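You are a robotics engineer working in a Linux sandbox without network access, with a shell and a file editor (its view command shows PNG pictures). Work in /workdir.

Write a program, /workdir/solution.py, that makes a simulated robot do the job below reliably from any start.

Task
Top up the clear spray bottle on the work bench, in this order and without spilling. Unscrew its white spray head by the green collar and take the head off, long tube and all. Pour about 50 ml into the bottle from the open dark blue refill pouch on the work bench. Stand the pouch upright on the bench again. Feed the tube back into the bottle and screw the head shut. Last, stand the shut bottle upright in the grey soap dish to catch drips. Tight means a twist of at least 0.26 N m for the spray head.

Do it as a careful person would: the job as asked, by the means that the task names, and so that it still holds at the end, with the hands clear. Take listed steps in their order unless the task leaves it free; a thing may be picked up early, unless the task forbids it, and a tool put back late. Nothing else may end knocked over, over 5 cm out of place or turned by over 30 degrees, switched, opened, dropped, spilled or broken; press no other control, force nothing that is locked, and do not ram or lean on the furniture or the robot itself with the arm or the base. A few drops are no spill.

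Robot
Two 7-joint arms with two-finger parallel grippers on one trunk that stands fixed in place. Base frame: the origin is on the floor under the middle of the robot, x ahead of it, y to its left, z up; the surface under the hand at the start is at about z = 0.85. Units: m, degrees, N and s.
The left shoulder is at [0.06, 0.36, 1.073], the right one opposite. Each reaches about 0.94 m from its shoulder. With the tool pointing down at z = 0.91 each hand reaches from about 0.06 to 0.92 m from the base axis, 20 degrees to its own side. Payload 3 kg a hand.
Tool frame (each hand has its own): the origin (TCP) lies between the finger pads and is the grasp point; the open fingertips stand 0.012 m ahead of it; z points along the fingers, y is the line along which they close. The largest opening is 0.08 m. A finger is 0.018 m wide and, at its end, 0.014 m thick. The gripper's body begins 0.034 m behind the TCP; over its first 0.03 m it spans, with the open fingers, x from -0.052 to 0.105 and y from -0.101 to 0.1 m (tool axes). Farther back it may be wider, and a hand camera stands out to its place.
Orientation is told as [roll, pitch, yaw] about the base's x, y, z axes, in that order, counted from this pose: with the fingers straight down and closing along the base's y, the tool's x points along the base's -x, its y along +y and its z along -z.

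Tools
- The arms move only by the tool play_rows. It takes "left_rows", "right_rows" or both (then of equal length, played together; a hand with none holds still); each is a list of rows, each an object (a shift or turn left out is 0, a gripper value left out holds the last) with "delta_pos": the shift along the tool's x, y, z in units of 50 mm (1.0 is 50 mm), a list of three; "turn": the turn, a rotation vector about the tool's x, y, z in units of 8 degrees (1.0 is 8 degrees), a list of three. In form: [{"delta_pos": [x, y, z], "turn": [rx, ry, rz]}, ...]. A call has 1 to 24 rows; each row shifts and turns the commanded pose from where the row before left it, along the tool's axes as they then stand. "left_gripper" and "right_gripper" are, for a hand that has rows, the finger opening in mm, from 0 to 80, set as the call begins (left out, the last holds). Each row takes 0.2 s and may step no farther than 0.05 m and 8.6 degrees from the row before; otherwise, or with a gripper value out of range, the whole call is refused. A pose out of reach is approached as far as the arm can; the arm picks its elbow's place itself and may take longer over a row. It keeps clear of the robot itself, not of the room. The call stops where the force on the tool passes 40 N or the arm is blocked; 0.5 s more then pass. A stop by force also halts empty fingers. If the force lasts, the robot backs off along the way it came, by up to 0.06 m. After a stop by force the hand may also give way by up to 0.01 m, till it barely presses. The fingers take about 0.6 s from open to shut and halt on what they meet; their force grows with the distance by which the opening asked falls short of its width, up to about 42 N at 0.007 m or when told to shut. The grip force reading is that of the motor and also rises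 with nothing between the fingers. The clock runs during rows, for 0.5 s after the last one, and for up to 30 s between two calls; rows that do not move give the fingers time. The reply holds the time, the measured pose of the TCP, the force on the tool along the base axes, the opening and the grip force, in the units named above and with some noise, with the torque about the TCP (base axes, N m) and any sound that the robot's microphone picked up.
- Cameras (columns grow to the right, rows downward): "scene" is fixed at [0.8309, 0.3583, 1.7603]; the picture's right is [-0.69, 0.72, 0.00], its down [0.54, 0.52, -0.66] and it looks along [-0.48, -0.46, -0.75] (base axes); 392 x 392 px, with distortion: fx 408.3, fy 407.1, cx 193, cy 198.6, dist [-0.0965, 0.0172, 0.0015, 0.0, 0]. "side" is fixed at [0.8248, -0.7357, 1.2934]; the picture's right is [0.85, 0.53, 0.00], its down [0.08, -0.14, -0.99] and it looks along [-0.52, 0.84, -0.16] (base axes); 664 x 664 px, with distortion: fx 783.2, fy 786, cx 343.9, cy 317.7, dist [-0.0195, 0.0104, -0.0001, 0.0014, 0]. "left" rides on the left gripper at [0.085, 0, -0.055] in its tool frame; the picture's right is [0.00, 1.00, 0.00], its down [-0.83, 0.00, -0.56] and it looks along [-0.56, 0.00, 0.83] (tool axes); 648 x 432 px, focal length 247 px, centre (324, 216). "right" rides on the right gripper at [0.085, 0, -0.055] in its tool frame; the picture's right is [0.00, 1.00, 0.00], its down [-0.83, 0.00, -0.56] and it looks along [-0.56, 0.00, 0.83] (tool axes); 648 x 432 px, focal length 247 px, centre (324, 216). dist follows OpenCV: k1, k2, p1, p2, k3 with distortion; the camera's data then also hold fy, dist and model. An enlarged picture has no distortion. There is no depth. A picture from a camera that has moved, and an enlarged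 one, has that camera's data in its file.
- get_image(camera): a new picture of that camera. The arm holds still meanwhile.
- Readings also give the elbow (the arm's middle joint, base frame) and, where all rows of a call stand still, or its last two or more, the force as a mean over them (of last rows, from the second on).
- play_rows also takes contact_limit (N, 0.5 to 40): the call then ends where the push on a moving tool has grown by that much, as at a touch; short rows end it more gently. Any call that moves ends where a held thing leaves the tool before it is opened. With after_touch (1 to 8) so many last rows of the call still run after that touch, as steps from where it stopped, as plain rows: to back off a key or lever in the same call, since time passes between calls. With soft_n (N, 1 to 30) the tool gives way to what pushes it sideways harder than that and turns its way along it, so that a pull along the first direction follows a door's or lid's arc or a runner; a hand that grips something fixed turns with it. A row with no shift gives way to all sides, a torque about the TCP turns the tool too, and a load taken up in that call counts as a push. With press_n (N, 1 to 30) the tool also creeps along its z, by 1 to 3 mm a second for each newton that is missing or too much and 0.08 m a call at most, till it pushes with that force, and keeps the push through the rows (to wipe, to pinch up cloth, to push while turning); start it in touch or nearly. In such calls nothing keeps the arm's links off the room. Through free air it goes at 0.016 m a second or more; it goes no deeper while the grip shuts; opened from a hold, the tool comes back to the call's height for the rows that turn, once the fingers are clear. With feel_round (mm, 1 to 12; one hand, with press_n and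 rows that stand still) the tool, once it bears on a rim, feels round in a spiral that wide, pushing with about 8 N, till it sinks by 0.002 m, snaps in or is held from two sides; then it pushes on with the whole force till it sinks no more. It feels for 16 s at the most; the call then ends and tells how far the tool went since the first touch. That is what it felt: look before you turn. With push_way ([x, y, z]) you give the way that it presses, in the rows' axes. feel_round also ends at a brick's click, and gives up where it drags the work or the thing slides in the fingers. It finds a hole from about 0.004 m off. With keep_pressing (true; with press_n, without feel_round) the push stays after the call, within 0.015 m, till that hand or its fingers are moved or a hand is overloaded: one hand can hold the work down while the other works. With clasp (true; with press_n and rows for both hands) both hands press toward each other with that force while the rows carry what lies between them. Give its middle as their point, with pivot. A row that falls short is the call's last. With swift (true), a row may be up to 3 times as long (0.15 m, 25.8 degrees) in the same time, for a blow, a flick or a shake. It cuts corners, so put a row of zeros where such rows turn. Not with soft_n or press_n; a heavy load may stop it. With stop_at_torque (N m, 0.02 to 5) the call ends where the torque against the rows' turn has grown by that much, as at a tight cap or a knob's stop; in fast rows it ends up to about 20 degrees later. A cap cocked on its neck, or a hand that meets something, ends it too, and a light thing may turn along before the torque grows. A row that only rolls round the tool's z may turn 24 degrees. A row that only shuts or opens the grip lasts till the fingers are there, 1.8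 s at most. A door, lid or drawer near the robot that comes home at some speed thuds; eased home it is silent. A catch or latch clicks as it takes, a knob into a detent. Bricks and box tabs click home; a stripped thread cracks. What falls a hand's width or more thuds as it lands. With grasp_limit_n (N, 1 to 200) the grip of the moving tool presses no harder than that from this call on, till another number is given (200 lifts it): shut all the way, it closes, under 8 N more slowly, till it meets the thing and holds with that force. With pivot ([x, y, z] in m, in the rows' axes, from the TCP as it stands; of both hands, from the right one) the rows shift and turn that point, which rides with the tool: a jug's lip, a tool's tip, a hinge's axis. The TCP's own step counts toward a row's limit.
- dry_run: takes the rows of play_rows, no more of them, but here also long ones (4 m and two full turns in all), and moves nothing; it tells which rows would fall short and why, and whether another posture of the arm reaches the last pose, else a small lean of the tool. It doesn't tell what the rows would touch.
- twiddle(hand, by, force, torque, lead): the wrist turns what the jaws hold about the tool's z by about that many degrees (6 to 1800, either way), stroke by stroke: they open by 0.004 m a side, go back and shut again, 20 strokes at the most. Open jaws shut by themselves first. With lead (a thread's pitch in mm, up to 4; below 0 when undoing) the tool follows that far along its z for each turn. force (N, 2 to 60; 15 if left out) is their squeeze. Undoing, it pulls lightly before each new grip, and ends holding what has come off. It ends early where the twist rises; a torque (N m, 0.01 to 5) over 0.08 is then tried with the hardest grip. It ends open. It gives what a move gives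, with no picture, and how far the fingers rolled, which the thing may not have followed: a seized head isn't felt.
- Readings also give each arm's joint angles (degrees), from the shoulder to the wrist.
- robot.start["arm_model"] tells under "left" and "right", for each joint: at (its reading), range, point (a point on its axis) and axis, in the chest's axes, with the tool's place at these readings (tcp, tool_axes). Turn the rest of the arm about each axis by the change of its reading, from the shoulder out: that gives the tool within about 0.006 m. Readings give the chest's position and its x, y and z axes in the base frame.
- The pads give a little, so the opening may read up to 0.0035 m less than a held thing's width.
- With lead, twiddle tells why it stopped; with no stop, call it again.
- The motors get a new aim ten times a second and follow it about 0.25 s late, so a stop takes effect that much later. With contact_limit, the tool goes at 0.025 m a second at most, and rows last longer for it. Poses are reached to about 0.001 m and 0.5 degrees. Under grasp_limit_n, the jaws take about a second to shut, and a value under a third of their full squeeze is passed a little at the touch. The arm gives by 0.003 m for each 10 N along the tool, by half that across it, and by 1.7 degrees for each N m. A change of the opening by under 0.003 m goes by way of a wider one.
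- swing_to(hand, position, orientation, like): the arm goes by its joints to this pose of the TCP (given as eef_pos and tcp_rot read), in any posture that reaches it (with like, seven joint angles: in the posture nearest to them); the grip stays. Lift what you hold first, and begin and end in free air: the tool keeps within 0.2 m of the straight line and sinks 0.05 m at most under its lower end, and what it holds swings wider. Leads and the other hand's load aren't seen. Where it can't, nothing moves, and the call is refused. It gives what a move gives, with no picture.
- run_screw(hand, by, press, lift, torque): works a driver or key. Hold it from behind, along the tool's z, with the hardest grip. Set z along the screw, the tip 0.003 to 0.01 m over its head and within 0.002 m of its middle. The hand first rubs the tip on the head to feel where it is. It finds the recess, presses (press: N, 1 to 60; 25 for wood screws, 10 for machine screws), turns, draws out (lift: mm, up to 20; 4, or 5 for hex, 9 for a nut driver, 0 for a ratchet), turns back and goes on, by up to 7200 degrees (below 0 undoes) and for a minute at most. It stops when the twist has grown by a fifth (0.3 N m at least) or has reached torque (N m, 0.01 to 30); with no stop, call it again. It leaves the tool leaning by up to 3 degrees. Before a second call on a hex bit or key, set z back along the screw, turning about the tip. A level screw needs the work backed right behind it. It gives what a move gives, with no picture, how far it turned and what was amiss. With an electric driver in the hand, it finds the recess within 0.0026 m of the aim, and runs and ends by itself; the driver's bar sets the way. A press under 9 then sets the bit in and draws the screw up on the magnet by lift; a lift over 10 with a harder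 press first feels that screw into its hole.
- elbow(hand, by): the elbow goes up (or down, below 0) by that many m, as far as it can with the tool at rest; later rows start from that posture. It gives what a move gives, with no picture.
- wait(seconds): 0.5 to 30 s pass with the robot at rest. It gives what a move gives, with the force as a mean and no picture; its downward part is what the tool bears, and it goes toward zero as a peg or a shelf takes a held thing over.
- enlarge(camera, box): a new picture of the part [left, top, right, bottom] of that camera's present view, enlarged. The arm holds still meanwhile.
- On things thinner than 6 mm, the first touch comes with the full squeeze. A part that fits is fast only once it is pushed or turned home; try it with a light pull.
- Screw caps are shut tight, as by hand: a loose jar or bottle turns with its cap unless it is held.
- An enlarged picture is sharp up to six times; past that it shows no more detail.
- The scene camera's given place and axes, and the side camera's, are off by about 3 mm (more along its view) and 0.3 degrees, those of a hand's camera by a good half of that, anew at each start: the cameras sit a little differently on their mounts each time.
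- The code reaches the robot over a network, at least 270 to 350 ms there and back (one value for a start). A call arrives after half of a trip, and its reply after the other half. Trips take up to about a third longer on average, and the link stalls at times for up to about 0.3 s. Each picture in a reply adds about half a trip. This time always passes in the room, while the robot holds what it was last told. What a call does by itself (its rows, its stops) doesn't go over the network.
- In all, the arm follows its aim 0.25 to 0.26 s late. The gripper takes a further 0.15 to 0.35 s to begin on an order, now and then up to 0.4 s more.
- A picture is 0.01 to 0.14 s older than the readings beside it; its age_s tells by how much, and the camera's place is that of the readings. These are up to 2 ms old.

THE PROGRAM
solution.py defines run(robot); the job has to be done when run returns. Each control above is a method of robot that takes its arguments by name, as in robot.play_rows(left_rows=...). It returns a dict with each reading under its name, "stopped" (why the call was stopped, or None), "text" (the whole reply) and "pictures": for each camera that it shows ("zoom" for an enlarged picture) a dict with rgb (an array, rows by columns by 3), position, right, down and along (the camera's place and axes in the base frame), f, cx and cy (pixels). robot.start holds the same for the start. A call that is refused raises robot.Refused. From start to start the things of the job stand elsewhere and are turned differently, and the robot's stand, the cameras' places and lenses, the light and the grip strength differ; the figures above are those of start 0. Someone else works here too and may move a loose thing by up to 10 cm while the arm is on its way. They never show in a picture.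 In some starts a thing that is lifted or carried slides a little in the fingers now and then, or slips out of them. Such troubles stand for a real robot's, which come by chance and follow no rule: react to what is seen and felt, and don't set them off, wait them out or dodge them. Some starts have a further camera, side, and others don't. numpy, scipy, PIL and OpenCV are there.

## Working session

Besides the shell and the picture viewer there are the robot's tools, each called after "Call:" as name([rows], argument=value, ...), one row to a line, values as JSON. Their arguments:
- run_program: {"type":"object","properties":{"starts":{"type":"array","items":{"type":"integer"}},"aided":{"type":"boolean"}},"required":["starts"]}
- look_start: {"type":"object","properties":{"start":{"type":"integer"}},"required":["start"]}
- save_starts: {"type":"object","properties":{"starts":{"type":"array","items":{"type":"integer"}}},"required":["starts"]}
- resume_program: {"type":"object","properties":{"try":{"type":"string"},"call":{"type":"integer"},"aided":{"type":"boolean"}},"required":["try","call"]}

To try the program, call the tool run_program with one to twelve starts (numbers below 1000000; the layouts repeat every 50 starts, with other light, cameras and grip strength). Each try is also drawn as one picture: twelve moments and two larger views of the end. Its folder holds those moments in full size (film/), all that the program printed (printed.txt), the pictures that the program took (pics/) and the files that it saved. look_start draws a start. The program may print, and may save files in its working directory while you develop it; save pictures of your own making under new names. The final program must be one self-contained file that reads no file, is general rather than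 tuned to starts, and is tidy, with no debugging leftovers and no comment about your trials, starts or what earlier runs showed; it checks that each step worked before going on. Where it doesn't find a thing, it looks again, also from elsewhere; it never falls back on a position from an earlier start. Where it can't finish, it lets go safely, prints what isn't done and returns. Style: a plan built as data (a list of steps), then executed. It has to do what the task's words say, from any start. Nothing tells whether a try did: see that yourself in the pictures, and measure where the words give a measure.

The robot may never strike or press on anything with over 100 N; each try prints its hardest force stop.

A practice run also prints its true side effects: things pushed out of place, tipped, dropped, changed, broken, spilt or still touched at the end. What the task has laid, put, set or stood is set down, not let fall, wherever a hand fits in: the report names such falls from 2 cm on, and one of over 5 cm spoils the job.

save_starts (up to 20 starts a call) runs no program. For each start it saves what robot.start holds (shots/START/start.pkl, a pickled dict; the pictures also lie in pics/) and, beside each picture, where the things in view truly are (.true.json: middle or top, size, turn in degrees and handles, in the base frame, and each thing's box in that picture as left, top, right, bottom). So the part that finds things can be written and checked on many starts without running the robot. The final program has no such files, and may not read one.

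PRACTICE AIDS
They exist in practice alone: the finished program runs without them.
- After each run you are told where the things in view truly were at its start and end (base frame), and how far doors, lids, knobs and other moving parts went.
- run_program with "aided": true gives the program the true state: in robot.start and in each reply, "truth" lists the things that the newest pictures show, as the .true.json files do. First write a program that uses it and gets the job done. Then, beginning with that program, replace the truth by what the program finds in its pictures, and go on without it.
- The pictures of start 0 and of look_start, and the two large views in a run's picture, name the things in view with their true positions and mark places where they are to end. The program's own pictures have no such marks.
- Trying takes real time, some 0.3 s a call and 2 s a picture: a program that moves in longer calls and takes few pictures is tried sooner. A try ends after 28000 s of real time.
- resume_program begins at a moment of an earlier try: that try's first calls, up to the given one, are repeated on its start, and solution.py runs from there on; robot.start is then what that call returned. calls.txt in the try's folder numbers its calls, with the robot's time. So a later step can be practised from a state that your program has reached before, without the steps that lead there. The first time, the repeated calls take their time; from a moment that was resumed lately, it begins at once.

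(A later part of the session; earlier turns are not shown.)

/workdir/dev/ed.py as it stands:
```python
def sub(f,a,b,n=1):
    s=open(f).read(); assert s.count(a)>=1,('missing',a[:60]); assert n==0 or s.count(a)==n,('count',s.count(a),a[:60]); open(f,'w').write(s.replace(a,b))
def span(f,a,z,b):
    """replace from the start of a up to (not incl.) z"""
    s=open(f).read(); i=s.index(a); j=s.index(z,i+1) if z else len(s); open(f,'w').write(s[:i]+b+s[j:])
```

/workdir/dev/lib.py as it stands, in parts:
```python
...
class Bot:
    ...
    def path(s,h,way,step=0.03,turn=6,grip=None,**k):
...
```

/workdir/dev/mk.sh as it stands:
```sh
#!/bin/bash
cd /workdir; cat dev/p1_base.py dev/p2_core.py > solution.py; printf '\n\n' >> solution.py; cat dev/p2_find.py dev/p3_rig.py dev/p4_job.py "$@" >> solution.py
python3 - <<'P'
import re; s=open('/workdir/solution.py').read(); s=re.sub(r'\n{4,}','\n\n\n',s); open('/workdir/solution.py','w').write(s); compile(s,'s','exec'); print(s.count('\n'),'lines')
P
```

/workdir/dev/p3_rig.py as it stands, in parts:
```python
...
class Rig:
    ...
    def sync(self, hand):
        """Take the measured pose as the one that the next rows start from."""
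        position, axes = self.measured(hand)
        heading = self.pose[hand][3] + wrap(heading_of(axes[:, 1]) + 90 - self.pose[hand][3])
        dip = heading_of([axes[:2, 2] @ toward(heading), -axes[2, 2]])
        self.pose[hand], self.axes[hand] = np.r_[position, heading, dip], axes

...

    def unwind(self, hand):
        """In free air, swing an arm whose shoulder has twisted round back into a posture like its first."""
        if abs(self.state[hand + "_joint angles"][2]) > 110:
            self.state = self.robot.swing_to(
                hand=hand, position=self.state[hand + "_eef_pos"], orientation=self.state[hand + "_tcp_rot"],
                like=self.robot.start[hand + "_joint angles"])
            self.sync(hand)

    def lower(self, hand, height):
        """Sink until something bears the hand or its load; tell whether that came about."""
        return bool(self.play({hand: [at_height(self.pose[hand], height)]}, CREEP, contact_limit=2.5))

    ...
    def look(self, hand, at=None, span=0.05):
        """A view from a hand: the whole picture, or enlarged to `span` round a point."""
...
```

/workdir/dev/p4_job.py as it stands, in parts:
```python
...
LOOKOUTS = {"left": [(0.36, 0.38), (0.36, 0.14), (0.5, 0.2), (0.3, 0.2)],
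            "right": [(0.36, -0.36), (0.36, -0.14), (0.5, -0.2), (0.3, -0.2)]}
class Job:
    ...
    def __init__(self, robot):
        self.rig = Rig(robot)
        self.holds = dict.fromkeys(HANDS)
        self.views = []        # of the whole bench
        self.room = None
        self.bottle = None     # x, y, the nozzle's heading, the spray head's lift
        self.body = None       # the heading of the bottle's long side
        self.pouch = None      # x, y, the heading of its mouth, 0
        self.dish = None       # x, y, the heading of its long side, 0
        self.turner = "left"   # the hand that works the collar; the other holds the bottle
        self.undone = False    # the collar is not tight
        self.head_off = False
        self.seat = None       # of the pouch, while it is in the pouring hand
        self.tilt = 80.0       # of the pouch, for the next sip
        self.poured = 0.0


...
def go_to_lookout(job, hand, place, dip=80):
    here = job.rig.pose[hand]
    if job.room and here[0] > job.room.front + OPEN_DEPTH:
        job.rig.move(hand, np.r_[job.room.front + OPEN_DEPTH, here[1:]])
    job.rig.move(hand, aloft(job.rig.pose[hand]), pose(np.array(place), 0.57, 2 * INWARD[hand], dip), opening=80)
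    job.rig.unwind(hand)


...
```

```bash
cd /workdir; sed -n 400,760p dev/p4_job.py
```

```text
    watch = pose(job.bottle[:2] + (-0.039, 0.261), 0.28, -135)
    check_hold(job, "left")
    if norm(here[:3] - watch[:3]) < 0.015:
        return
    job.rig.move("left", shifted(here, up=0.015),
                 at_height(shifted(here, -TUBE_BEND / 2 * toward(job.bottle[2])), TUBE_CLEAR), pace=CLOSE)
    check_hold(job, "left")
    job.rig.move("left", at_height(watch, TUBE_CLEAR), watch, pace=CARRY)
    check_hold(job, "left")


def take_head_off(job):
    job.head_off = True
    hold_head_aside(job)
    release_bottle(job)


# ---------------------------------------------------------------- pouring

POUR_ML = 50
SIP_ML = 10
ML_PER_METRE = 3200  # of the liquid's level in the bottle
ML_PER_DEGREE = 11   # of the pouch's tilt
POUR_APPROACH = ((10, 0.03, 0.1), (40, 0.03, 0.04), (60, 0.02, 0.01))  # tilt, up, back


def sight_neck(job, headings=(120, 60)):
    """Find the open bottle's neck from close by; give the views."""
    rig, views = job.rig, []
    for heading in headings:
        here, station = rig.pose["right"], pose(job.bottle, 0.26, heading, 10, back=STANDOFF)
        if norm(here[:2] - station[:2]) < 0.1 and here[4] < 15:
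            rig.move("right", *arc(here, job.bottle, heading - here[3]), station)
        else:
            rig.travel("right", station)
        views.append(rig.look("right", point(job.bottle, 0.255), 0.06))
    job.bottle[:2] = confirm(NECK, views, np.r_[job.bottle[:3], 0], 0.02)[:2]
    return views


def at_pouch(pouch, back=0.0):
    return pose(pouch, POUR_PINCH[1], wrap(pouch[2]), back=back - POUR_PINCH[0])


def sight_lip(job):
    """See how the pouch sits in the fingers."""
    check_hold(job, "right")
    tool, axes = job.rig.measured("right")
    view = job.rig.look("right", tool + axes @ in_pinch(POUCH_LIP, job.seat), 0.045)
    job.seat = find_seat(view, tool, axes, job.seat)


def take_pouch(job):
    """Pinch the pouch's top seal at the corner away from its mouth."""
    rig = job.rig
    rig.travel("right", pose(job.pouch, 0.4, wrap(job.pouch[2]), 45, back=STANDOFF))
    views = [rig.look("right")]
    job.pouch = confirm(POUCH, views, job.pouch, ROUGHLY)
    rig.travel("right", at_pouch(job.pouch, back=STANDOFF))
    views.append(rig.look("right"))
    confirm(POUCH, views[1:], job.pouch)
    job.pouch = confirm(POUCH, views, job.pouch)
    take(job, "right", BY_SEAL, at_pouch(job.pouch))
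    job.seat = np.zeros(3)
    lift(job, "right", 0.04)
    sight_lip(job)


def pouring(job, tilt, up=0.0, back=0.0):
    """The right hand's pose that has the tilted pouch's lip over the bottle's mouth."""
    goal = pose(job.bottle, MOUTH_HEIGHT + 0.01 + up, POUR_HEADING, tilt + job.seat[0], back - 0.002)
    goal[:3] -= tool_axes(*goal[3:]) @ in_pinch(POUCH_LIP, job.seat)
    return goal


def content(job):
    """The millilitres in the bottle, but for a fixed amount."""
    view = job.rig.look("left", point(job.bottle, 0.04), 0.06)
    return ML_PER_METRE * liquid_level(view, np.r_[job.bottle[:2], job.body, 0])


def check_aim(job):
    """See that the pouch's lip and the bottle's neck are both still where they are thought to be."""
    sight_lip(job)
    confirm(NECK, [job.rig.look("left", point(job.bottle, MOUTH_HEIGHT), 0.045)], np.r_[job.bottle[:3], 0], 0.013)


def pour(job):
    """Pour in sips, and read the bottle's level after each to choose the next one's tilt and length."""
    rig = job.rig
    before = content(job) - job.poured
    rig.move("right", *[pouring(job, *stage) for stage in POUR_APPROACH], pace=CLOSE)
    check_aim(job)
    rig.move("right", pouring(job, 72), pace=CLOSE)
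    while job.poured < POUR_ML - 2:
        if job.tilt > 110:
            raise Setback("no more comes out of the pouch")
        check_aim(job)
        share = np.clip((POUR_ML - job.poured) / SIP_ML, 0.45, 1)
        rig.move("right", *[pouring(job, job.tilt - less) for less in (6, 0, 0.5, 0, 0.5, 0, 6)], pace=0.1 / share)
        rig.feel("right", 2)
        sip = content(job) - before - job.poured
        job.poured += sip
        job.tilt += np.clip((sip + 2.5 * (SIP_ML - sip / share)) / ML_PER_DEGREE, -1, 2 * share)
    rig.move("right", pouring(job, 70), pace=CLOSE)
    rig.feel("right", 4)


def stand_pouch(job):
    """Right the pouch and stand it where it was, unless that is done already."""
    if job.seat is None:
        return
    rig = job.rig
    stages = [pouring(job, *stage) for stage in POUR_APPROACH[::-1] if stage[0] < rig.pose["right"][4] - 3]
    rig.move("right", *stages, shifted(at_pouch(job.pouch), up=0.04), pace=CLOSE)
    check_hold(job, "right")
    set_down(job, "right", POUR_PINCH[1])
    job.seat = None
    job.pouch = confirm(POUCH, [rig.look("right")], job.pouch, SETTLING)


# ---------------------------------------------------------------- closing up

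def regain_head(job):
    """Take the spray head off again if it has slipped out of the fingers onto the bottle."""
    if not job.head_off:
        centre_bottle(job)
        unscrew(job)
        take_head_off(job)


def aim_tube(job):
    """Tip the left hand until the tube is seen hanging straight; give the pose that has it over the neck."""
    rig = job.rig
    hover = pose(job.bottle[:2] - TUBE_BEND * toward(job.bottle[2]), TUBE_CLEAR, TURN_RANGE["left"][1])
    dips_to_try = iter((-12, -24, -35, -45, 10, 20))
    for headings in [(120, 60), (60, 120)] * 5:
        check_hold(job, "left")
        rig.move("left", at_height(rig.pose["left"], TUBE_CLEAR), hover, pace=CARRY)
        views = sight_neck(job, headings)
        tip = locate(TUBE_TIP, views, np.r_[job.bottle[:3], TUBE_CLEAR - TUBE_LENGTH], 0.06)
        if tip is None:
            hover[4] = next(dips_to_try, 0)
            continue
        miss = tip[:2] - job.bottle[:2]
        straight = np.clip(hover[4] + np.degrees(miss @ toward(hover[3]) / TUBE_LENGTH), -45, 20)
        if abs(straight - hover[4]) < 2:
            return shifted(hover, -miss)
        hover[4] = straight
    raise Setback("the tube's tip is not seen over the bottle")


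def right_head(job):
    """Turn a spray head that has swung in the fingers upright again, with the bottle's neck guiding its tube."""
    rig = job.rig
    here = rig.pose["left"]
    hold_bottle(job, "right")
    rig.grip("left", 0, 12)
    rig.move("left", np.r_[here[:4], 3], np.r_[here[:4], 0], pace=CLOSE)
    release_bottle(job)
    check_hold(job, "left")


def feed_tube(job):
    """Lower the tube into the bottle, until the collar hangs level a little above the neck."""
    rig = job.rig
    aimed = aim_tube(job)
    if rig.play({"left": [aimed, shifted(aimed, up=-0.06)]}, 2 * CREEP, contact_limit=2):
        raise Setback("the tube does not go in")
    if abs(aimed[4]) > 8:
        rig.move("left", pose(job.bottle, COLLAR_HEIGHT + 0.12, *aimed[3:]), pace=CLOSE)
        right_head(job)
    rig.move("left", pose(job.bottle, COLLAR_HEIGHT + 0.06, *rig.pose["left"][3:]), pace=CLOSE)


def seat_collar(job):
    """Centre the collar over the neck by sight, steady the bottle, and feel the collar home."""
    rig = job.rig
    views = sight_neck(job, (60, 120))
    tool = rig.measured("left")[0] - point((0, 0), COLLAR_HEIGHT)
    collar = confirm(HELD_COLLAR, views, np.r_[tool[:2], 0, tool[2]], ROUGHLY)
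    offset = tool - collar[[0, 1, 3]]
    seated = COLLAR_HEIGHT + THREAD_LENGTH + offset[2]
    above = pose(job.bottle[:2] + offset[:2], seated + 0.024, *rig.pose["left"][3:])
    hold_bottle(job, "right")
    for _ in range(5):
        rig.move("left", above, pace=2 * CREEP)
        if not rig.lower("left", seated - 0.008):
            break
        if rig.height("left") > seated + 0.008:
            rig.feel_home("left")
        check_hold(job, "left")
        if rig.height("left") < seated + 0.008:
            job.head_off, job.bottle[3] = False, THREAD_LENGTH
            if norm(offset) > 0.008:
                release(job, "left")
            return
    raise Setback("the collar does not sit on the neck")


def screw_shut(job):
    """Screw on in full strokes, and in small steps once the collar resists."""
    if not job.holds["right"]:
        circle_to(job, "left", INWARD["left"])
        hold_bottle(job, "right")
    for _ in range(12):
        if not job.holds[job.turner]:
            begin_stroke(job, -1)
        twist(job, -1, stop_at_torque=SNUG_TORQUE)
        torque = job.rig.feel(job.turner, 2)[1][2]
        while torque < TIGHT_TORQUE and stroke_left(job, -1)[0] < -1:
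            twist(job, -1, most=2.0 if torque > 0.15 else 8.0, pace=CLOSE)
            torque = job.rig.feel(job.turner, 2)[1][2]
        release(job, job.turner)
        if torque >= TIGHT_TORQUE:
            release_bottle(job)
            if job.bottle[3] > THREAD_LENGTH / 2:
                raise Setback("the collar binds before it is down")
            job.undone, job.bottle[3] = False, 0.0
            return
    raise Setback("the spray head does not come tight")


def dish_has_moved(job, hand):
    """Look whether the dish is still in its place; if it does not seem so, find it from more sides."""
    y = np.clip(job.dish[1] - 0.3 * np.sign(INWARD[hand]), *sorted(y for _, y in LOOKOUTS[hand][:2]))
    views = []
    for x in (0.38, 0.5, 0.3):
        go_to_lookout(job, hand, (x, y), 90)
        views.append(job.rig.look(hand))
        seen = locate(DISH, views, job.dish)
        if seen is not None and norm(seen[:2] - job.dish[:2]) < 0.008 and abs(wrap(seen[2] - job.dish[2], 180)) < 12:
            return False
    if seen is None:
        raise Setback("the soap dish is not seen near where it was")
    job.dish = seen
    return True


def headings_for_dish(job, hand, takes):
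    """The headings to take the bottle from and to put it down from, so that it lies along the dish."""
    def cost(headings):
        first, last = headings
        askew = abs(wrap(job.body + last - first - job.dish[2], 180))
        return max(askew, 6) + 0.3 * abs(abs(last) - 60)

    puts = [heading for heading in np.sign(INWARD[hand]) * np.arange(20, 106, 5)
            if fits_collar(job, hand, job.dish, heading)]
    if not takes or not puts:
        raise Setback("the bottle or the soap dish is out of reach")
    return min(product(takes, puts), key=cost)


def check_collar_grip(job, hand):
    if not shows_nozzle(job.rig.look(hand), job.rig.pose[hand]):
        raise Setback("the bottle has slid in the fingers")


def into_dish(job):
    """One hand carries the bottle while the other watches the dish."""
    hand = min(HANDS, key=lambda hand: abs(wrap(job.bottle[2] - INWARD[hand])))
    go_to_lookout(job, OTHER[hand], LOOKOUTS[OTHER[hand]][0])
    sight_head(job, hand)
    nozzle = INWARD[hand] + wrap(job.bottle[2] - INWARD[hand])
    takes = [heading for heading in nozzle + np.linspace(-NOZZLE_LEEWAY, NOZZLE_LEEWAY, 13)
             if abs(heading) <= 140 and fits_collar(job, hand, job.bottle, heading)]
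    grip_collar(job, hand, headings_for_dish(job, hand, takes)[0])
    lift(job, hand, 0.04)
    check_collar_grip(job, hand)
    for _ in range(4):
        last = headings_for_dish(job, hand, [job.rig.pose[hand][3]])[1]
        carry_bottle(job, hand, job.dish, last, [job.pouch])
        check_collar_grip(job, hand)
        if not dish_has_moved(job, OTHER[hand]):
            set_down(job, hand, COLLAR_HEIGHT + DISH_FLOOR, within=0.006)
            job.bottle[3] = DISH_FLOOR
            sight_collar(job, hand)
            return
    raise Setback("the soap dish does not stay in one place")


def clear_hands(job):
    for hand in HANDS:
        go_to_lookout(job, hand, LOOKOUTS[hand][0])


# ---------------------------------------------------------------- the plan

PLAN = [
    ("find the things on the bench", [survey]),
    ("unscrew the spray head and take it off", [make_room, park_pouch, centre_bottle, unscrew, take_head_off]),
    ("pour from the pouch into the bottle", [hold_head_aside, park_pouch, sight_neck, take_pouch, pour]),
    ("stand the pouch on the bench again", [stand_pouch, park_pouch]),
    ("feed the tube back into the bottle", [regain_head, feed_tube, seat_collar]),
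    ("screw the spray head shut", [screw_shut]),
    ("stand the bottle in the soap dish", [survey, into_dish]),
    ("take the hands away", [clear_hands]),
]
ATTEMPTS = 6


def clear_of_dish(job, hand):
    """Take a bottle that hangs over the dish back to the open bench."""
    here = job.rig.pose[hand]
    if job.holds[hand] is BY_COLLAR and not job.undone and gap(here[:2], job.dish) < 0.03:
        job.bottle = np.r_[here[:2], job.bottle[2], 0]
        job.rig.move(hand, at_height(here, COLLAR_HEIGHT + 0.06), pace=CLOSE)
        carry_bottle(job, hand, job.room.work_spot(job.dish), here[3], [job.pouch])


def put_down(job):
    """Stand what the hands carry and let it go. A spray head that is off the bottle stays in hand."""
    job.head_off = job.head_off and holding(job, "left")
    if job.seat is not None and holding(job, "right"):
        stand_pouch(job)
    job.seat = None
    for hand in (job.turner, OTHER[job.turner]):
        if hand == "left" and job.head_off:
            hold_head_aside(job)
        elif job.holds[hand] is BY_BODY:
            release_bottle(job)
        elif holding(job, hand):
            clear_of_dish(job, hand)
            set_down(job, hand, COLLAR_HEIGHT)
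        elif job.holds[hand]:
            release(job, hand)


def give_up(job):
    """Put everything down, a loose spray head on its side, and take the hands away."""
    put_down(job)
    if job.head_off:
        here = job.rig.pose["left"]
        job.rig.move("left", np.r_[here[:4], 90], at_height(np.r_[here[:4], 90], 0.1), pace=CARRY)
        set_down(job, "left", 0.03)
    clear_hands(job)


def carry_out(job, steps):
    """Run the steps of one stage; after a setback, free the hands, look again and begin anew."""
    for attempt in range(ATTEMPTS):
        try:
            for step in dict.fromkeys([put_down, survey] * (attempt > 0) + steps):
                step(job)
            return True
        except (Setback, job.rig.robot.Refused) as setback:
            print(f"Setback: {setback}.")
    return False


def run(robot):
    job = Job(robot)
    for number, (_, steps) in enumerate(PLAN):
        if not carry_out(job, steps):
            print("Not done:", "; ".join(name for name, _ in PLAN[number:]))
            try:
                give_up(job)
            except (Setback, robot.Refused) as setback:
                print(f"The hands stay where they are: {setback}.")
            return
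    print(f"Done: poured about {job.poured:.0f} ml.")
```

```bash
cd /workdir; cat dev/p1_base.py; cat dev/res.py; cat tmp/x.py; cat dev/shim.py; diff dev/p2_037.py dev/p2_find.py
```

```text
"""Top up a spray bottle from a refill pouch with a two-armed robot.

Units are metres, degrees and newtons, and heights count from the bench top.
A hand's pose is [x, y, z, heading, dip]: the fingers point along the heading,
tipped down by the dip, and close along a level line. The job is the list PLAN
at the end of this file.
"""
from itertools import product
from typing import NamedTuple

import cv2
import numpy as np
from numpy.linalg import norm
from scipy import ndimage, optimize
from scipy.spatial.transform import Rotation

BENCH = 0.85
UP = np.array([0.0, 0.0, 1.0])

# The spray bottle and its head.
COLLAR_HEIGHT = 0.229
MOUTH_HEIGHT = 0.238
TUBE_LENGTH = 0.217        # from the collar's middle
TUBE_BEND = 0.008          # of the tip, toward the nozzle
TUBE_CLEAR = MOUTH_HEIGHT + TUBE_LENGTH + 0.04
THREAD_PITCH = 0.0032
THREAD_LENGTH = 0.004      # how far the head rises until it is loose

# The pouch: distances from its middle toward its mouth, and heights.
POUCH_LIP = np.array([0.063, 0.0, 0.2345])
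POUR_PINCH = (-0.043, 0.232)
LIFT_PINCH = 0.235

DISH_FLOOR = 0.009
ELBOW_HEIGHT = 0.52

# Paces, as shares of the longest row that the robot takes.
FREE, CARRY, CLOSE, CREEP = 0.9, 0.45, 0.22, 0.04

HANDS = ("left", "right")
OTHER = {"left": "right", "right": "left"}
INWARD = {"left": -90.0, "right": 90.0}
SHOULDER = {"left": (0.06, 0.36), "right": (0.06, -0.36)}


class Setback(Exception):
    """A step did not work."""


# ---------------------------------------------------------------- geometry

def toward(heading):
    """The level unit vector (x, y) of a heading."""
    return np.array([np.cos(np.radians(heading)), np.sin(np.radians(heading))])


def heading_of(vector):
    return np.degrees(np.arctan2(vector[1], vector[0]))


def wrap(angle, period=360.0):
    return (angle + period / 2) % period - period / 2


def point(place, height):
    return np.array([place[0], place[1], BENCH + height])


def tool_axes(heading, dip):
    along = np.r_[toward(heading) * np.cos(np.radians(dip)), -np.sin(np.radians(dip))]
    across = np.r_[toward(heading - 90), 0.0]
    return np.column_stack([np.cross(across, along), across, along])


def pose(place, height, heading, dip=0.0, back=0.0):
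    """A hand's pose over a place, or `back` short of it."""
    return np.r_[point(place[:2] - back * toward(heading), height), heading, dip]


def shifted(start, by=(0.0, 0.0), up=0.0):
    return start + np.r_[by, up, 0.0, 0.0]


def at_height(start, height):
    return shifted(start, up=BENCH + height - start[2])


def aloft(start):
    """A pose raised, if need be, until the whole hand is above the spray head."""
    return at_height(start, max(start[2] - BENCH, 0.31 + 0.09 * abs(np.cos(np.radians(start[4])))))


def arc(start, centre, angle, rise=0.0):
    """The poses of a hand that swings round an upright axis."""
    reach = start[:2] - centre[:2]
    return [np.r_[centre[:2] + norm(reach) * toward(heading_of(reach) + share * angle),
                  start[2] + share * rise, start[3] + share * angle, start[4]]
            for share in np.linspace(0, 1, 17)[1:]]


# res.py run call [experiment.py] : build a solution.py that resumes with the saved job state
import sys,base64,subprocess,re
run='/workdir/runs/'+sys.argv[1].replace('/','_start'); n=int(sys.argv[2])
blob=base64.b64encode(__import__('zlib').compress(open(f'{run}/job_{n}.pkl','rb').read())).decode()
steps=re.findall(r'== (\w+) (\d+)',open(run+'/events.txt').read()); step=[s for s,k in steps if int(k)==n][-1]
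code=f'''
import base64,zlib
ST=pickle.loads(zlib.decompress(base64.b64decode("{blob}")))
def restore(robot):
    global SPY
    SPY=Spy(robot); SPY.n={n}
    rig=Rig.__new__(Rig); rig.robot=SPY; rig.state=SPY.wait(seconds=0.5); rig.pose=ST['pose']; rig.axes=ST['axes']; rig.camera={{}}
    for h in HANDS:
        c=rig.camera[h]=Camera(SPY.get_image(camera=h)['pictures'][h],*rig.measured(h)); c.balance,c.offset=ST['cams'][h]; PIC[0]+=1
    job=Job.__new__(Job); job.__dict__.update(ST); job.rig=rig; job.views=[]; job.room=Room.__new__(Room); job.room.__dict__.update(ST['room'])
    job.holds={{h:v and [k for k in (BY_COLLAR,BY_BODY,BY_SEAL) if k.opening==v][0] for h,v in ST['holds'].items()}}
    return job
'''
extra=open(sys.argv[3]).read() if len(sys.argv)>3 else ''
code+=extra
if 'def run' not in extra: code+=f'''
def run(robot):
    global Job
    job=restore(robot); Job=lambda r:job
    k=[i for i,(n,fs) in enumerate(PLAN) if "{step}" in [f.name for f in fs]][0]; del PLAN[:k]
    fs=PLAN[0][1]; j=[f.name for f in fs].index("{step}")
    def once(f):
        def g(job):
            if g.done: f(job)
            g.done=True
        g.done=False; return g
    fs[:j]=map(once,fs[:j]); _run(SPY)
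'''
open('/workdir/tmp/res_tail.py','w').write(code); subprocess.run(['/workdir/dev/mk.sh','dev/shim.py','tmp/res_tail.py']); print(step)

def run(robot):
    job=restore(robot); rig=job.rig
    for h in HANDS:
        print(h,rig.state[h+'_eef_pos'],rig.state[h+'_joint angles'])
        try:
            r=SPY.swing_to(hand=h,position=rig.state[h+'_eef_pos'],orientation=rig.state[h+'_tcp_rot'],like=[13.9,-17.1,9.2,96.3,2.8,100.6,23.2]); print(r['time'],r[h+'_eef_pos'],r[h+'_joint angles'],r['stopped'])
        except robot.Refused as e: print('refused',e)


# ======================= development shim =======================
import pickle
LOG=[]; TR={}; EV=open('events.txt','w'); PIC=[0]
import builtins
def ev(*a): builtins.print(*a,file=EV,flush=True)
def print(*a,**k): builtins.print(SPY.n,*a,**k); ev('>>',*a)
class Spy:
    def __init__(s,r): s.r=r; s.start=r.start; s.Refused=r.Refused; s.n=0; s.note(r.start)
    def note(s,x):
        t=x.get('truth')
        if t:
            for o in (t['things'] if isinstance(t,dict) else t): TR[o['name']]=o
    def __getattr__(s,name):
        def f(**k):
            x=getattr(s.r,name)(**k); s.n+=1; s.note(x)
            if name=='dry_run': ev(s.n,'dry',x['text'][:100].replace('\n',' '))
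            elif name=='wait': ev(s.n,'wait',*[f"{h[0].upper()} F{x[h+'_mean force']} T{x[h+'_torque']}" for h in HANDS])
            elif name in('play_rows','elbow'):
                hs=[h for h in HANDS if h+'_rows' in k or k.get('hand')==h]
                ev(s.n,x['time'],{a:b for a,b in k.items() if 'rows' not in a},*[f"{h[0].upper()} {x[h+'_eef_pos']} F{x[h+'_wrist_force']} T{x[h+'_torque']} w{x[h+'_width']} g{x[h+'_grip_force']} q{np.round(x[h+'_joint angles']).astype(int).tolist()}" for h in hs],'STOP '+x['stopped'] if x['stopped'] else '',
                   {a:b for a,b in x.items() if not a.startswith(('left','right','chest','text','truth','pictures','time','stopped')) and b is not None} or '',
                   '|',*[f"{n[-5:]}{TR[n]['centre']} y{TR[n].get('yaw')} t{TR[n].get('tilt')}" for n in ('spray bottle','spray head','open refill pouch','soap dish') if n in TR and 'centre' in TR[n]])
            return x
        return f
def log(name,vs,a):
    LOG.append(dict(name=name,pics=[v.n for v in vs],args=pickle.loads(pickle.dumps(a)),truth=dict(TR),cams=[(v.bal,v.off) for v in vs])); pickle.dump(LOG,open('log.pkl','wb'))
_view=Camera.view
def view(s,p):
    v=_view(s,p); v.n=PIC[0]; PIC[0]+=1; v.bal=s.balance; v.off=s.offset; return v
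Camera.view=view
KIND=[(HEAD,'head','spray head'),(LOOSE_HEAD,'loose','spray head'),(COLLAR,'collar','spray head'),(HELD_COLLAR,'held','spray head'),(POUCH,'pouch','open refill pouch'),(DISH,'dish','soap dish'),(BOTTLE,'bottle','spray bottle'),(NECK,'neck','spray bottle'),(TUBE_TIP,'tip','spray bottle')]
LAST=[0,0]; _refine=refine
def refine(score,seeds,freedom,slacks):
    r=_refine(score,seeds,freedom,slacks); LAST[:]=r,score(r,slacks[-1]); return r
_locate=locate
def locate(model,views,near=None,*a):
    kind,N=[k[1:] for k in KIND if k[0] is model][0]; log(kind,views,(near,)+a)
    r=_locate(model,views,near,*a); t,s=LAST; e=''
    if N in TR and 'centre' in TR[N]: e='err',np.round((t[:2]-TR[N]['centre'][:2])*1000,1).tolist(),round(float(wrap(t[2]-TR[N].get('yaw',0))))
    ev('SEE',kind,[v.n for v in views],np.round(t,4).tolist(),round(float(s),2),'NONE' if r is None else '',*e); return r
_fs=find_seat
def find_seat(v,*a):
    log('lip',[v],a)
    try: return _fs(v,*a)
    finally: ev('SEE seat',v.n,np.round(LAST[0]*[1,1000,1000],1).tolist(),round(float(LAST[1]),2))
_sn=shows_nozzle
def shows_nozzle(v,h):
    log('nozzle',[v],(h,)); r=_sn(v,h); ev('SEE nozzle',v.n,r); return r
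_ll=liquid_level
def liquid_level(v,b): log('level',[v],(b,)); r=_ll(v,b); ev('SEE level',v.n,round(r*ML_PER_METRE,1)); return r
_pouring=pouring
def _wrapstep(f):
    def g(job):
        ev('==',f.__name__,SPY.n)
        pickle.dump({k:(v.__dict__ if k=='room' and v else v) for k,v in job.__dict__.items() if k not in('rig','holds','views')}|dict(holds={h:v and v.opening for h,v in job.holds.items()},pose=job.rig.pose,axes=job.rig.axes,cams={h:(c.balance,c.offset) for h,c in job.rig.camera.items()}),open(f'job_{SPY.n}.pkl','wb'))
        return f(job)
    g.name=f.__name__; return g
WEIGH=0
PLAN[:]=[(n,[_wrapstep(f) for f in fs]) for n,fs in PLAN]
_run=run
def run(robot):
    global SPY
    SPY=Spy(robot); _run(SPY)
258c258
<         """Where both arms can swing round the bottle."""
---
>         """Where both arms can swing round the bottle: the farther to the left, the farther out."""
262c262,263
<         return spots[(abs(spots - (0.45, 0.05)) @ (1, 0.5) + 10 * crowding).argmin()]
---
>         cramp = lack(spots[:, 0], 0.4 + 0.8 * spots[:, 1])
>         return spots[(abs(spots - (0.45, 0.05)) @ (1, 0.5) + 10 * crowding + 2 * cramp).argmin()]
```

```bash
cd /workdir; python3 dev/res.py 038/1609 194 tmp/x.py; cat dev/p2_find.py | sed -n 170,276p
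```

```text
1490 lines
make_room
    stances = product(hand[3] + np.arange(-66, 67, 3), lift + np.linspace(-0.005, 0.005, 11))
    edges = np.array([placed(edge, (*hand[:2], *stance)) for stance in stances])
    return view.sample("green", edges, 0).max() > 0.12


def liquid_level(view, bottle):
    """The height at which the liquid's blue ends on the bottle's far wall."""
    far = np.sign((bottle[:2] - view.position[:2]) @ toward(bottle[2]))
    heights = np.arange(0, 90, 0.1)
    lines = np.array([[(36 * far, across, height) for height in heights] for across in range(-10, 11, 2)]) / 1000
    blue = view.read("blue", view.project(placed(lines, bottle)), 1)
    plateau = np.median(blue[:, :80])
    if plateau < 0.25:
        raise Setback("the liquid in the bottle is not to be seen")
    return np.median(heights[np.cumsum(blue - plateau / 2, axis=1).argmax(axis=1)]) / 1000


# ---------------------------------------------------------------- room on the bench

def gap(places, thing):
    """How far places are from the side of the bottle, the pouch or the dish."""
    offsets = places - thing[:2]
    along = np.clip(offsets @ toward(thing[2]), -0.03, 0.03)
    return norm(offsets - along[..., None] * toward(thing[2]), axis=-1) - 0.035


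def grid(xs, ys, step=0.01):
    return np.moveaxis(np.mgrid[xs[0]:xs[1]:step, ys[0]:ys[1]:step], 0, -1)


def lack(value, need):
    return np.maximum(0, need - value)


class Room:
    """Where the bench is free of all but the things of the job."""
    CELL = 0.004

    def __init__(self, views, bottle, pouch, dish):
        self.cells = grid((0.16, 1.05), (-0.8, 0.9), self.CELL)
        xs, ys = self.cells[:, 0, 0], self.cells[0, :, 1]
        bare, busy = self.seen_from(views, 0.0)
        nearest = min(bottle[0], pouch[0], dish[0])
        edges = self.lines(bare, busy, abs(self.cells[..., 1]) < 0.4, axis=2)
        self.front = max(xs[edges & (xs < nearest)], default=nearest - 0.03)
        edges = self.lines(bare, busy, abs(self.cells[..., 0] - self.front - 0.18) < 0.15, axis=1)
        self.wall = min(ys[edges & (ys > 0.45)], default=ys[-1])
        free = bare.any(axis=0) & self.seen_from(views, 0.09)[0].any(axis=0)
        for thing, hidden in ((bottle, 0.08), (pouch, 0.07), (dish, 0.025)):
            free |= gap(self.cells, thing) < hidden
        free = ~ndimage.binary_opening(~free, iterations=2)
        free &= (self.cells[..., 0] > self.front) & (self.cells[..., 1] < self.wall)
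        self.distances = self.CELL * (ndimage.distance_transform_edt(free) - ndimage.distance_transform_edt(~free))

    def seen_from(self, views, height):
        """For each view, the cells behind which it sees bare bench, and those that show something else."""
        points = np.dstack([self.cells, np.full(self.cells.shape[:2], BENCH + height)])
        values = np.array([view.read("bare", view.project(points), outside=np.nan) for view in views])
        return values > 0.9, values <= 0.9

    @staticmethod
    def lines(bare, busy, band, axis):
        """Which rows or columns of cells show an edge along most of a band."""
        return (busy & band).sum(axis=(0, axis)) > 1.5 * (bare & band).sum(axis=(0, axis))

    def clearance(self, places, things=()):
        index = np.moveaxis((places - self.cells[0, 0]) / self.CELL, -1, 0)
        clutter = ndimage.map_coordinates(self.distances, index, order=1)
        return np.min([clutter] + [gap(places, thing) for thing in things], axis=0)

    def effort(self, start, end, things, tall=None):
        """The cost of carrying a load straight; the hand on top of it needs more room from a `tall` thing."""
        places = np.linspace(*np.broadcast_arrays(start, end), 16)
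        crowding = lack(self.clearance(places, things), 0.075) ** 2
        if tall is not None:
            crowding += lack(gap(places, tall), 0.13) ** 2
        return norm(end - start, axis=-1) * (1 + 20000 * crowding.mean(axis=0))

    def route(self, start, end, things, tall=None):
        """The places to carry a load through."""
        vias = grid((0.26, 0.86), (-0.6, 0.45), 0.02).reshape(-1, 2)
        cost = sum(self.effort(place[:2], vias, things, tall) for place in (start, end))
        return [vias[cost.argmin()], end[:2]]

    def is_tight(self, route):
        return self.clearance(np.linspace(route[:-1], route[1:], 40)).min() < 0.055

    def work_spot(self, dish):
        """Where both arms can swing round the bottle: the farther to the left, the farther out."""
        spots = grid((0.42, 0.66), (-0.04, 0.18)).reshape(-1, 2)
        crowding = (lack(self.clearance(spots, [dish]), 0.075) + lack(spots[:, 0] - self.front, 0.09)
                    + lack(self.clearance(spots - (0, 0.25)), 0.08) + lack(self.wall - spots[:, 1], 0.57))
        cramp = lack(spots[:, 0], 0.4 + 0.8 * spots[:, 1])
        return spots[(abs(spots - (0.45, 0.05)) @ (1, 0.5) + 10 * crowding + 2 * cramp).argmin()]

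    def pouch_spot(self, work_spot, dish):
        """Where the pouch is out of the right arm's way, and ready to pour from."""
        wish = work_spot - (0.05, 0.47)
        spots = wish + grid((-0.06, 0.1), (-0.06, 0.001)).reshape(-1, 2)
        return spots[(norm(spots - wish, axis=1) + 10 * lack(self.clearance(spots, [dish]), 0.08)).argmin()]

    def spot_aside(self, bottle, pouch, dish):
        """The handiest spot for the bottle that leaves room for a hand over the pouch."""
        spots = grid((0.36, 0.68), (-0.06, 0.28)).reshape(-1, 2)
        crowding = (lack(self.clearance(spots, [dish]), 0.07) + lack(norm(spots - pouch[:2], axis=1), 0.2)
                    + lack(self.wall - spots[:, 1], 0.45) + lack(spots[:, 1] - pouch[1], 0.1))
        return spots[(self.effort(bottle[:2], spots, [pouch, dish]) + 100 * crowding).argmin()]
```

Call:
resume_program(try="038_start1609", call=194, aided=true)

```text
start 1609: the program ran to its end; ended at 460 s after 5 calls; force stops 0; side effects: none; picture: runs/039_start1609/film.png
truly, at the start (base frame, m): spray bottle middle [0.409, 0.15, 0.969], turned -90.0 degrees; open refill pouch middle [0.345, -0.146, 0.975], turned 81.0 degrees; bench top top [0.635, 0.03, 0.85], turned -90.0 degrees; soap dish middle [0.51, 0.009, 0.862], turned 86.0 degrees; spray head middle [0.409, 0.15, 0.999], turned -90.0 degrees; spray nozzle middle [0.409, 0.102, 1.12], turned to 90.0 degrees (shut 0.0, open 90.0); trigger middle [0.409, 0.117, 1.088], turned to -0.0 degrees (shut 0.0, open 19.0)
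truly, at the end (base frame, m): spray bottle middle [0.444, 0.136, 0.969], turned -89.0 degrees; open refill pouch middle [0.39, -0.332, 0.975], turned 80.0 degrees; bench top top [0.635, 0.03, 0.85], turned -90.0 degrees; soap dish middle [0.51, 0.009, 0.862], turned 86.0 degrees; spray nozzle middle [0.467, 0.094, 1.123], turned to 90.0 degrees (shut 0.0, open 90.0); spray head middle [0.445, 0.136, 1.003], turned -62.0 degrees; trigger middle [0.46, 0.107, 1.092], turned to -0.0 degrees (shut 0.0, open 19.0)
truly, parts that move: spray nozzle turns from 0 (shut) to 90 (open) degrees: 90 at the start, 90 to 90 on the way, 90 at the end; trigger turns from 0 (shut) to 19 (open) degrees: -0 at the start, -0 to -0 on the way, -0 at the end
197 left [0.3562, 0.1391, 1.4197] [123.0, 35.9, -132.4, 76.6, 32.7, 134.8, 4.7]
198 455.3 [0.3559, 0.1392, 1.4194] [35.2, -14.8, -1.8, 79.9, 6.0, 123.4, 36.5] None
198 right [0.3605, -0.1398, 1.4219] [-77.7, 25.3, 135.3, 78.7, -10.7, 124.2, 55.5]
199 460.2 [0.3609, -0.1398, 1.4218] [34.6, -14.1, -1.6, 78.9, 5.9, 123.4, 36.0] None
```

```bash
cd /workdir; ls -lt tmp | head -20; cat dev/t_sum.py; cat dev/t_spill.py
```

```text
total 12708
-rw-r--r-- 1 agent agent  437085 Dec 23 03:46 res_tail.py
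-rw-r--r-- 1 agent agent     424 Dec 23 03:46 x.py
-rw-r--r-- 1 agent agent     809 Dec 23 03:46 t8.py
-rw-r--r-- 1 agent agent     871 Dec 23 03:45 t7.py
-rw-r--r-- 1 agent agent     848 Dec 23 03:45 t6.py
-rw-r--r-- 1 agent agent  784156 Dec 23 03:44 a.png
-rw-r--r-- 1 agent agent     430 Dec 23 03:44 dr.py
-rw-r--r-- 1 agent agent    1286 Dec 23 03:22 exp.py
-rw-r--r-- 1 agent agent    1003 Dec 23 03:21 t5.py
-rw-r--r-- 1 agent agent  676418 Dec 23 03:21 b.png
-rw-r--r-- 1 agent agent     406 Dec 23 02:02 o1.txt
-rw-r--r-- 1 agent agent     271 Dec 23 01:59 o2.txt
-rw-r--r-- 1 agent agent     869 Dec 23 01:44 t3.py
-rw-r--r-- 1 agent agent  222730 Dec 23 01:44 t2.pkl
-rw-r--r-- 1 agent agent    1305 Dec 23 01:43 t2.py
-rw-r--r-- 1 agent agent     531 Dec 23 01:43 t1.py
-rw-r--r-- 1 agent agent     345 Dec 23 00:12 w2.txt
-rw-r--r-- 1 agent agent      90 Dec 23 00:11 w1.txt
-rw-r--r-- 1 agent agent  712228 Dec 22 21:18 held.png
import re,glob,sys,numpy as np
for run in sorted(glob.glob('/workdir/runs/'+sys.argv[1])):
    s=open(run+'/events.txt').read(); L=s.splitlines(); cl=[]
    for i,l in enumerate(L[:-2]):
        m=re.match(r"(\d+) \S+ \{'(\w)\w+_gripper': (48|80|34), 'grasp",l)
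        if m and ' wait ' in L[i+2]:
            f=eval(re.search(m[2].upper()+r' F(\[.*?\])',L[i+2])[1])
            if f[2]<=-0.45: cl.append(f"{m[1]}{m[2]}{m[3]}:{f[2]}")
    out=''
    if '== screw_shut' in s:
        sc=s.split('== screw_shut')[-1].split('== survey')[0]
        T=[[eval(t)[2] for t in re.findall(r' T(\[.*?\])',l)] for l in sc.splitlines() if ' wait ' in l]
        out=f"maxT {np.max(T):.2f} strokes {sc.count('stop_at_torque')} hdg {[l.split()[-1] for l in sc.splitlines() if 'SEE collar' in l]} feel {s.count('feel_round')}".replace("'",'')
    print(run[-11:].replace('_start','/'),'cling',cl,out)
import sys; sys.path.insert(0,'/workdir/dev')
from data import *
# the bench round the pouring place, from the last survey's right view
ims=[]
for run in sorted(glob.glob('/workdir/runs/'+sys.argv[1])):
    F=files(run); Z=[loadpic(f) for f in F if 'zoom' in f]
    W=[p for p in Z if abs(heading_of(p['along'])+135)<4 and abs(p['position'][2]-1.215)<0.01]
    if not W: continue
    b=W[0]['position'][:2]+0.055*toward(-135)-(-0.039,0.261)
    R=[p for p in (loadpic(f) for f in F if 'right' in f) if abs(p['position'][1]+0.14)<0.01 and p['position'][2]>1.4][-1]
    v=View(R,1/np.median(R['rgb'].reshape(-1,3),axis=0),np.zeros(3))
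    ims.append(label(crop(v,bgr(v),point(b,0),0.13,250),run.split('start')[1]))
n=int(sys.argv[2]); ims+=[0*ims[0]]*(-len(ims)%n)
cv2.imwrite('tmp/a.png',np.vstack([np.hstack(ims[i:i+n]) for i in range(0,len(ims),n)]))
```

```bash
cd /workdir; for d in runs/03[3-8]_*; do [ -f $d/events.txt ] && echo -n "$d: " && grep 'SEE level' $d/events.txt | awk '{if(NR==1){b=$4; printf "(%s) ", b}; printf "%.0f ", $4-b}' && echo; done
```

```text
runs/033_start130: (68.8) 0 0 0 3 11 20 32 44 51 
runs/033_start231: (62.1) 0 0 0 6 15 24 36 49 
runs/033_start332: (67.8) 0 0 0 5 15 23 35 47 51 
runs/033_start434: (60.5) 0 0 1 6 14 21 34 48 52 
runs/033_start536: (57.0) 0 0 1 5 12 21 33 44 50 
runs/033_start638: (58.2) 0 0 0 4 13 23 35 46 51 
runs/033_start705: (65.0) 0 0 0 6 13 22 34 46 50 
runs/033_start800: (63.4) 0 0 1 7 16 26 39 49 
runs/034_start1300: (58.6) 0 -0 1 6 15 23 36 47 51 
runs/034_start1306: (57.0) 0 0 1 7 15 22 36 46 50 
runs/034_start1312: (71.4) 0 0 0 2 9 20 33 45 50 
runs/034_start1316: 
runs/034_start1323: (65.3) 0 0 1 5 12 23 33 43 50 
runs/034_start1327: (61.4) 0 -0 0 6 15 25 38 49 
runs/034_start1333: 
runs/034_start1338: (57.3) 0 0 0 4 13 23 36 47 50 
runs/035_start1316: (56.3) 0 0 0 4 10 21 33 40 52 
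runs/036_start1402: (58.9) 0 0 0 2 11 21 32 42 51 
runs/036_start1407: (71.7) 0 0 1 7 15 24 33 46 50 
runs/036_start1409: (62.7) 0 -0 1 7 17 27 38 49 
runs/036_start1413: (60.2) 0 0 0 2 12 21 31 44 50 
runs/036_start1416: (64.3) 0 0 1 7 17 27 39 50 
runs/036_start1418: (61.1) 0 0 1 7 17 27 39 50 
runs/036_start1420: (66.6) 0 0 2 6 17 22 34 46 50 
runs/036_start1424: (59.8) 0 -0 0 4 12 20 33 44 51 
runs/036_start1425: (50.6) 0 0 1 7 17 27 39 50 
runs/036_start1433: (62.1) 0 0 2 7 17 27 40 50 
runs/036_start1437: (63.7) 0 0 0 4 14 22 34 45 50 
runs/036_start1439: (61.4) 0 -0 0 3 12 20 30 41 51 
runs/038_start1502: (52.2) 0 7 22 42 50 
runs/038_start1509: (58.2) 0 6 23 42 51 
runs/038_start1513: (60.2) 0 1 2 3 17 28 37 48 
runs/038_start1537: (58.9) 0 7 21 34 52 
runs/038_start1552: (62.4) 0 9 28 46 52 
runs/038_start1559: (61.1) 0 7 26 45 52 
runs/038_start1563: (60.2) 0 -0 1 4 14 25 36 46 51 
runs/038_start1587: (57.0) 0 6 23 44 50 
runs/038_start1602: (63.7) 0 7 20 41 48 
runs/038_start1609: 
runs/038_start1613: (64.6) 0 5 22 41 50 
runs/038_start1637: (66.6) 0 7 20 40 50 
```

```bash
cd /workdir; cat tmp/exp.py; cat dev/ed.py; cat tmp/dr.py; for d in runs/038_*; do echo $d $(head -c 200 $d/printed.txt | tr '\n' ' '); done
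```

```text
import random
VAR=random.SystemRandom().choice('ACD')
def pour_v(job):
    rig=job.rig
    SIP,job.tilt,back,pace,n=dict(A=(10,80,6,0.1,2),C=(16,85,8,0.12,2),D=(17,87,10,0.25,5))[VAR]
    before=content(job)-job.poured; log=[]
    rig.move("right", *[pouring(job, *stage) for stage in POUR_APPROACH], pace=CLOSE)
    check_aim(job)
    rig.move("right", pouring(job, 72), pace=CLOSE)
    while job.poured < POUR_ML - (2 if VAR=='A' else 3):
        check_aim(job)
        share = np.clip((POUR_ML - job.poured) / SIP, 0.45, 1)
        rig.move("right", *[pouring(job, job.tilt - less) for less in (back,0,*(0.5,0)*n,back)], pace=pace / share)
        rig.feel("right", 2)
        sip = content(job) - before - job.poured
        job.poured += sip; log.append(f'{job.tilt:.1f}:{sip:.0f}')
        job.tilt += np.clip((sip + 2.5 * (SIP - sip / share)) / ML_PER_DEGREE, -1, (2 if VAR=='A' else 3) * share)
    rig.move("right", pouring(job, 70), pace=CLOSE)
    rig.feel("right", 4); print(VAR,*log)
def photo(job):
    job.rig.travel('right',pose(job.bottle,0.3,80,45,back=0.17))
    v=job.rig.look('right',point(job.bottle[:2]-0.06*toward(80),0),0.06)
    cv2.imwrite(f'drips_{VAR}.png',np.uint8(np.clip(v.rgb[...,::-1]*125,0,255)))
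PLAN[2][1][-1]=pour_v; PLAN[4:]=[('photo',[photo])]
def sub(f,a,b,n=1):
    s=open(f).read(); assert s.count(a)>=1,('missing',a[:60]); assert n==0 or s.count(a)==n,('count',s.count(a),a[:60]); open(f,'w').write(s.replace(a,b))
def span(f,a,z,b):
    """replace from the start of a up to (not incl.) z"""
    s=open(f).read(); i=s.index(a); j=s.index(z,i+1) if z else len(s); open(f,'w').write(s[:i]+b+s[j:])
import cv2,numpy as np,glob,sys
F=sorted(glob.glob('/workdir/runs/'+sys.argv[1]+'/drips_*.png'),key=lambda f:f[-5]); ims=[]
for f in F:
    im=cv2.resize(cv2.imread(f),(360,240),interpolation=cv2.INTER_AREA); cv2.putText(im,f[-5]+' '+f.split('start')[1][:4],(3,16),0,0.6,(0,255,255),2); ims.append(im)
ims+=[0*ims[0]]*(-len(ims)%4)
cv2.imwrite('/workdir/tmp/a.png',np.vstack([np.hstack(ims[i:i+4]) for i in range(0,len(ims),4)]))
runs/038_start1502 170 D 87.0:7 89.9:16 91.7:19 92.9:9 182 Done: poured about 50 ml.
runs/038_start1509 171 D 87.0:6 90.0:17 91.6:19 92.8:9 183 Done: poured about 51 ml.
runs/038_start1513 191 A 80.0:1 82.0:1 84.0:1 86.0:14 86.4:11 87.1:9 88.1:11 203 Done: poured about 48 ml.
runs/038_start1537 172 C 85.0:7 87.7:14 89.4:13 91.2:18 184 Done: poured about 52 ml.
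runs/038_start1552 171 D 87.0:9 89.7:19 91.0:18 92.4:6 183 Done: poured about 52 ml.
runs/038_start1559 171 D 87.0:7 89.9:19 91.2:19 92.4:7 183 Done: poured about 52 ml.
runs/038_start1563 195 A 80.0:-0 82.0:1 84.0:4 85.8:10 86.7:11 87.5:11 88.3:11 89.1:4 207 Done: poured about 51 ml.
runs/038_start1587 171 D 87.0:6 90.0:17 91.5:20 92.6:7 183 Done: poured about 50 ml.
runs/038_start1602 172 C 85.0:7 87.7:13 89.5:21 90.3:7 184 Done: poured about 48 ml.
runs/038_start1609 109 Setback: the left hand cannot reach its goal. 154 Setback: the left hand cannot reach its goal. 180 Setback: the left hand cannot reach its goal. 226 Setback: the left hand cannot reach its goal.
runs/038_start1613 172 D 87.0:5 90.0:17 91.6:20 92.8:9 184 Done: poured about 50 ml.
runs/038_start1637 16 Setback: a move of the right hand was stopped: stopped in row 9 (right hand): the held thing left the tool; the commanded pose is now the measured one. 192 C 85.0:7 87.6:12 89.6:20 90.5:11 204 Done
```

```bash
cd /workdir; python3 - <<'P'
import sys; sys.path.insert(0,'dev')
from ed import *
f='dev/p4_job.py'
sub(f,'''opening=80)
    job.rig.unwind(hand)
''','''opening=80)
''')
sub(f,'''            views.append(job.rig.look(hand))
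            if turn > 1:
                go_to_lookout(job, hand, LOOKOUTS[hand][1])
''','''            views.append(job.rig.look(hand))
            if turn == 1:
                job.rig.unwind(hand)
            elif turn > 1:
                go_to_lookout(job, hand, LOOKOUTS[hand][1])
''')
sub(f,'self.tilt = 80.0 ','self.tilt = 87.0 ')
sub(f,'SIP_ML = 10','SIP_ML = 17')
sub(f,'''# tilt, up, back
''','''# tilt, up, back
SIP_PATH = (10, *(0, 0.5) * 5, 0, 10)  # degrees short of a sip's tilt: tip, linger, and tip back
''')
sub(f,'POUR_ML - 2:','POUR_ML - 3:')
sub(f,'for less in (6, 0, 0.5, 0, 0.5, 0, 6)], pace=0.1 / share)','for less in SIP_PATH], pace=0.25 / share)')
sub(f,'-1, 2 * share)','-1, 3 * share)')
f='dev/p3_rig.py'
span(f,'    def unwind','    def lower','''    def unwind(self, hand):
        """In free air, swing an arm whose shoulder has twisted round back into a posture like its first."""
        if abs(self.state[hand + "_joint angles"][2]) > 110:
            with suppress(self.robot.Refused):
                self.state = self.robot.swing_to(
                    hand=hand, position=self.state[hand + "_eef_pos"], orientation=self.state[hand + "_tcp_rot"],
                    like=self.robot.start[hand + "_joint angles"])
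                self.sync(hand)

''')
sub('dev/p1_base.py','from itertools import product','from contextlib import suppress\nfrom itertools import product')
sub('dev/shim.py',"elif name in('play_rows','elbow'):","elif name in('play_rows','elbow','swing_to'):")
P
dev/mk.sh dev/shim.py; cat dev/t_q1.py; python3 dev/t_q1.py 2>&1 | tail -20
```

```text
1474 lines
import re,glob,sys,numpy as np
R=[]
for run in sorted(glob.glob('/workdir/runs/'+sys.argv[1]+'/events.txt')):
    Q={'L':[],'R':[]}
    for h,q in re.findall(r'([LR]) \[[^\]]*\] F.*? q(\[.*?\])',open(run).read()): Q[h].append(eval(q))
    if len(Q['L'])<50: continue
    L,Rr=np.array(Q['L']),np.array(Q['R'])
    R.append((L[:,0].max(),Rr[:,0].min(),Rr[:,0].max(),L[:,2].min(),Rr[:,2].max(),run.split('/')[3].replace('_start','/')))
print(len(R)); A=np.array([r[:5] for r in R]); print(np.percentile(A,[0,5,25,50,75,95,100],axis=0).T.astype(int))
print([(int(r[0]),r[5]) for r in sorted(R)[-10:]]); print([(int(r[1]),r[5]) for r in sorted(R,key=lambda r:r[1])[:6]])
Traceback (most recent call last):
  File "/workdir/dev/t_q1.py", line 3, in <module>
    for run in sorted(glob.glob('/workdir/runs/'+sys.argv[1]+'/events.txt')):
                                                 ~~~~~~~~^^^
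IndexError: list index out of range
```

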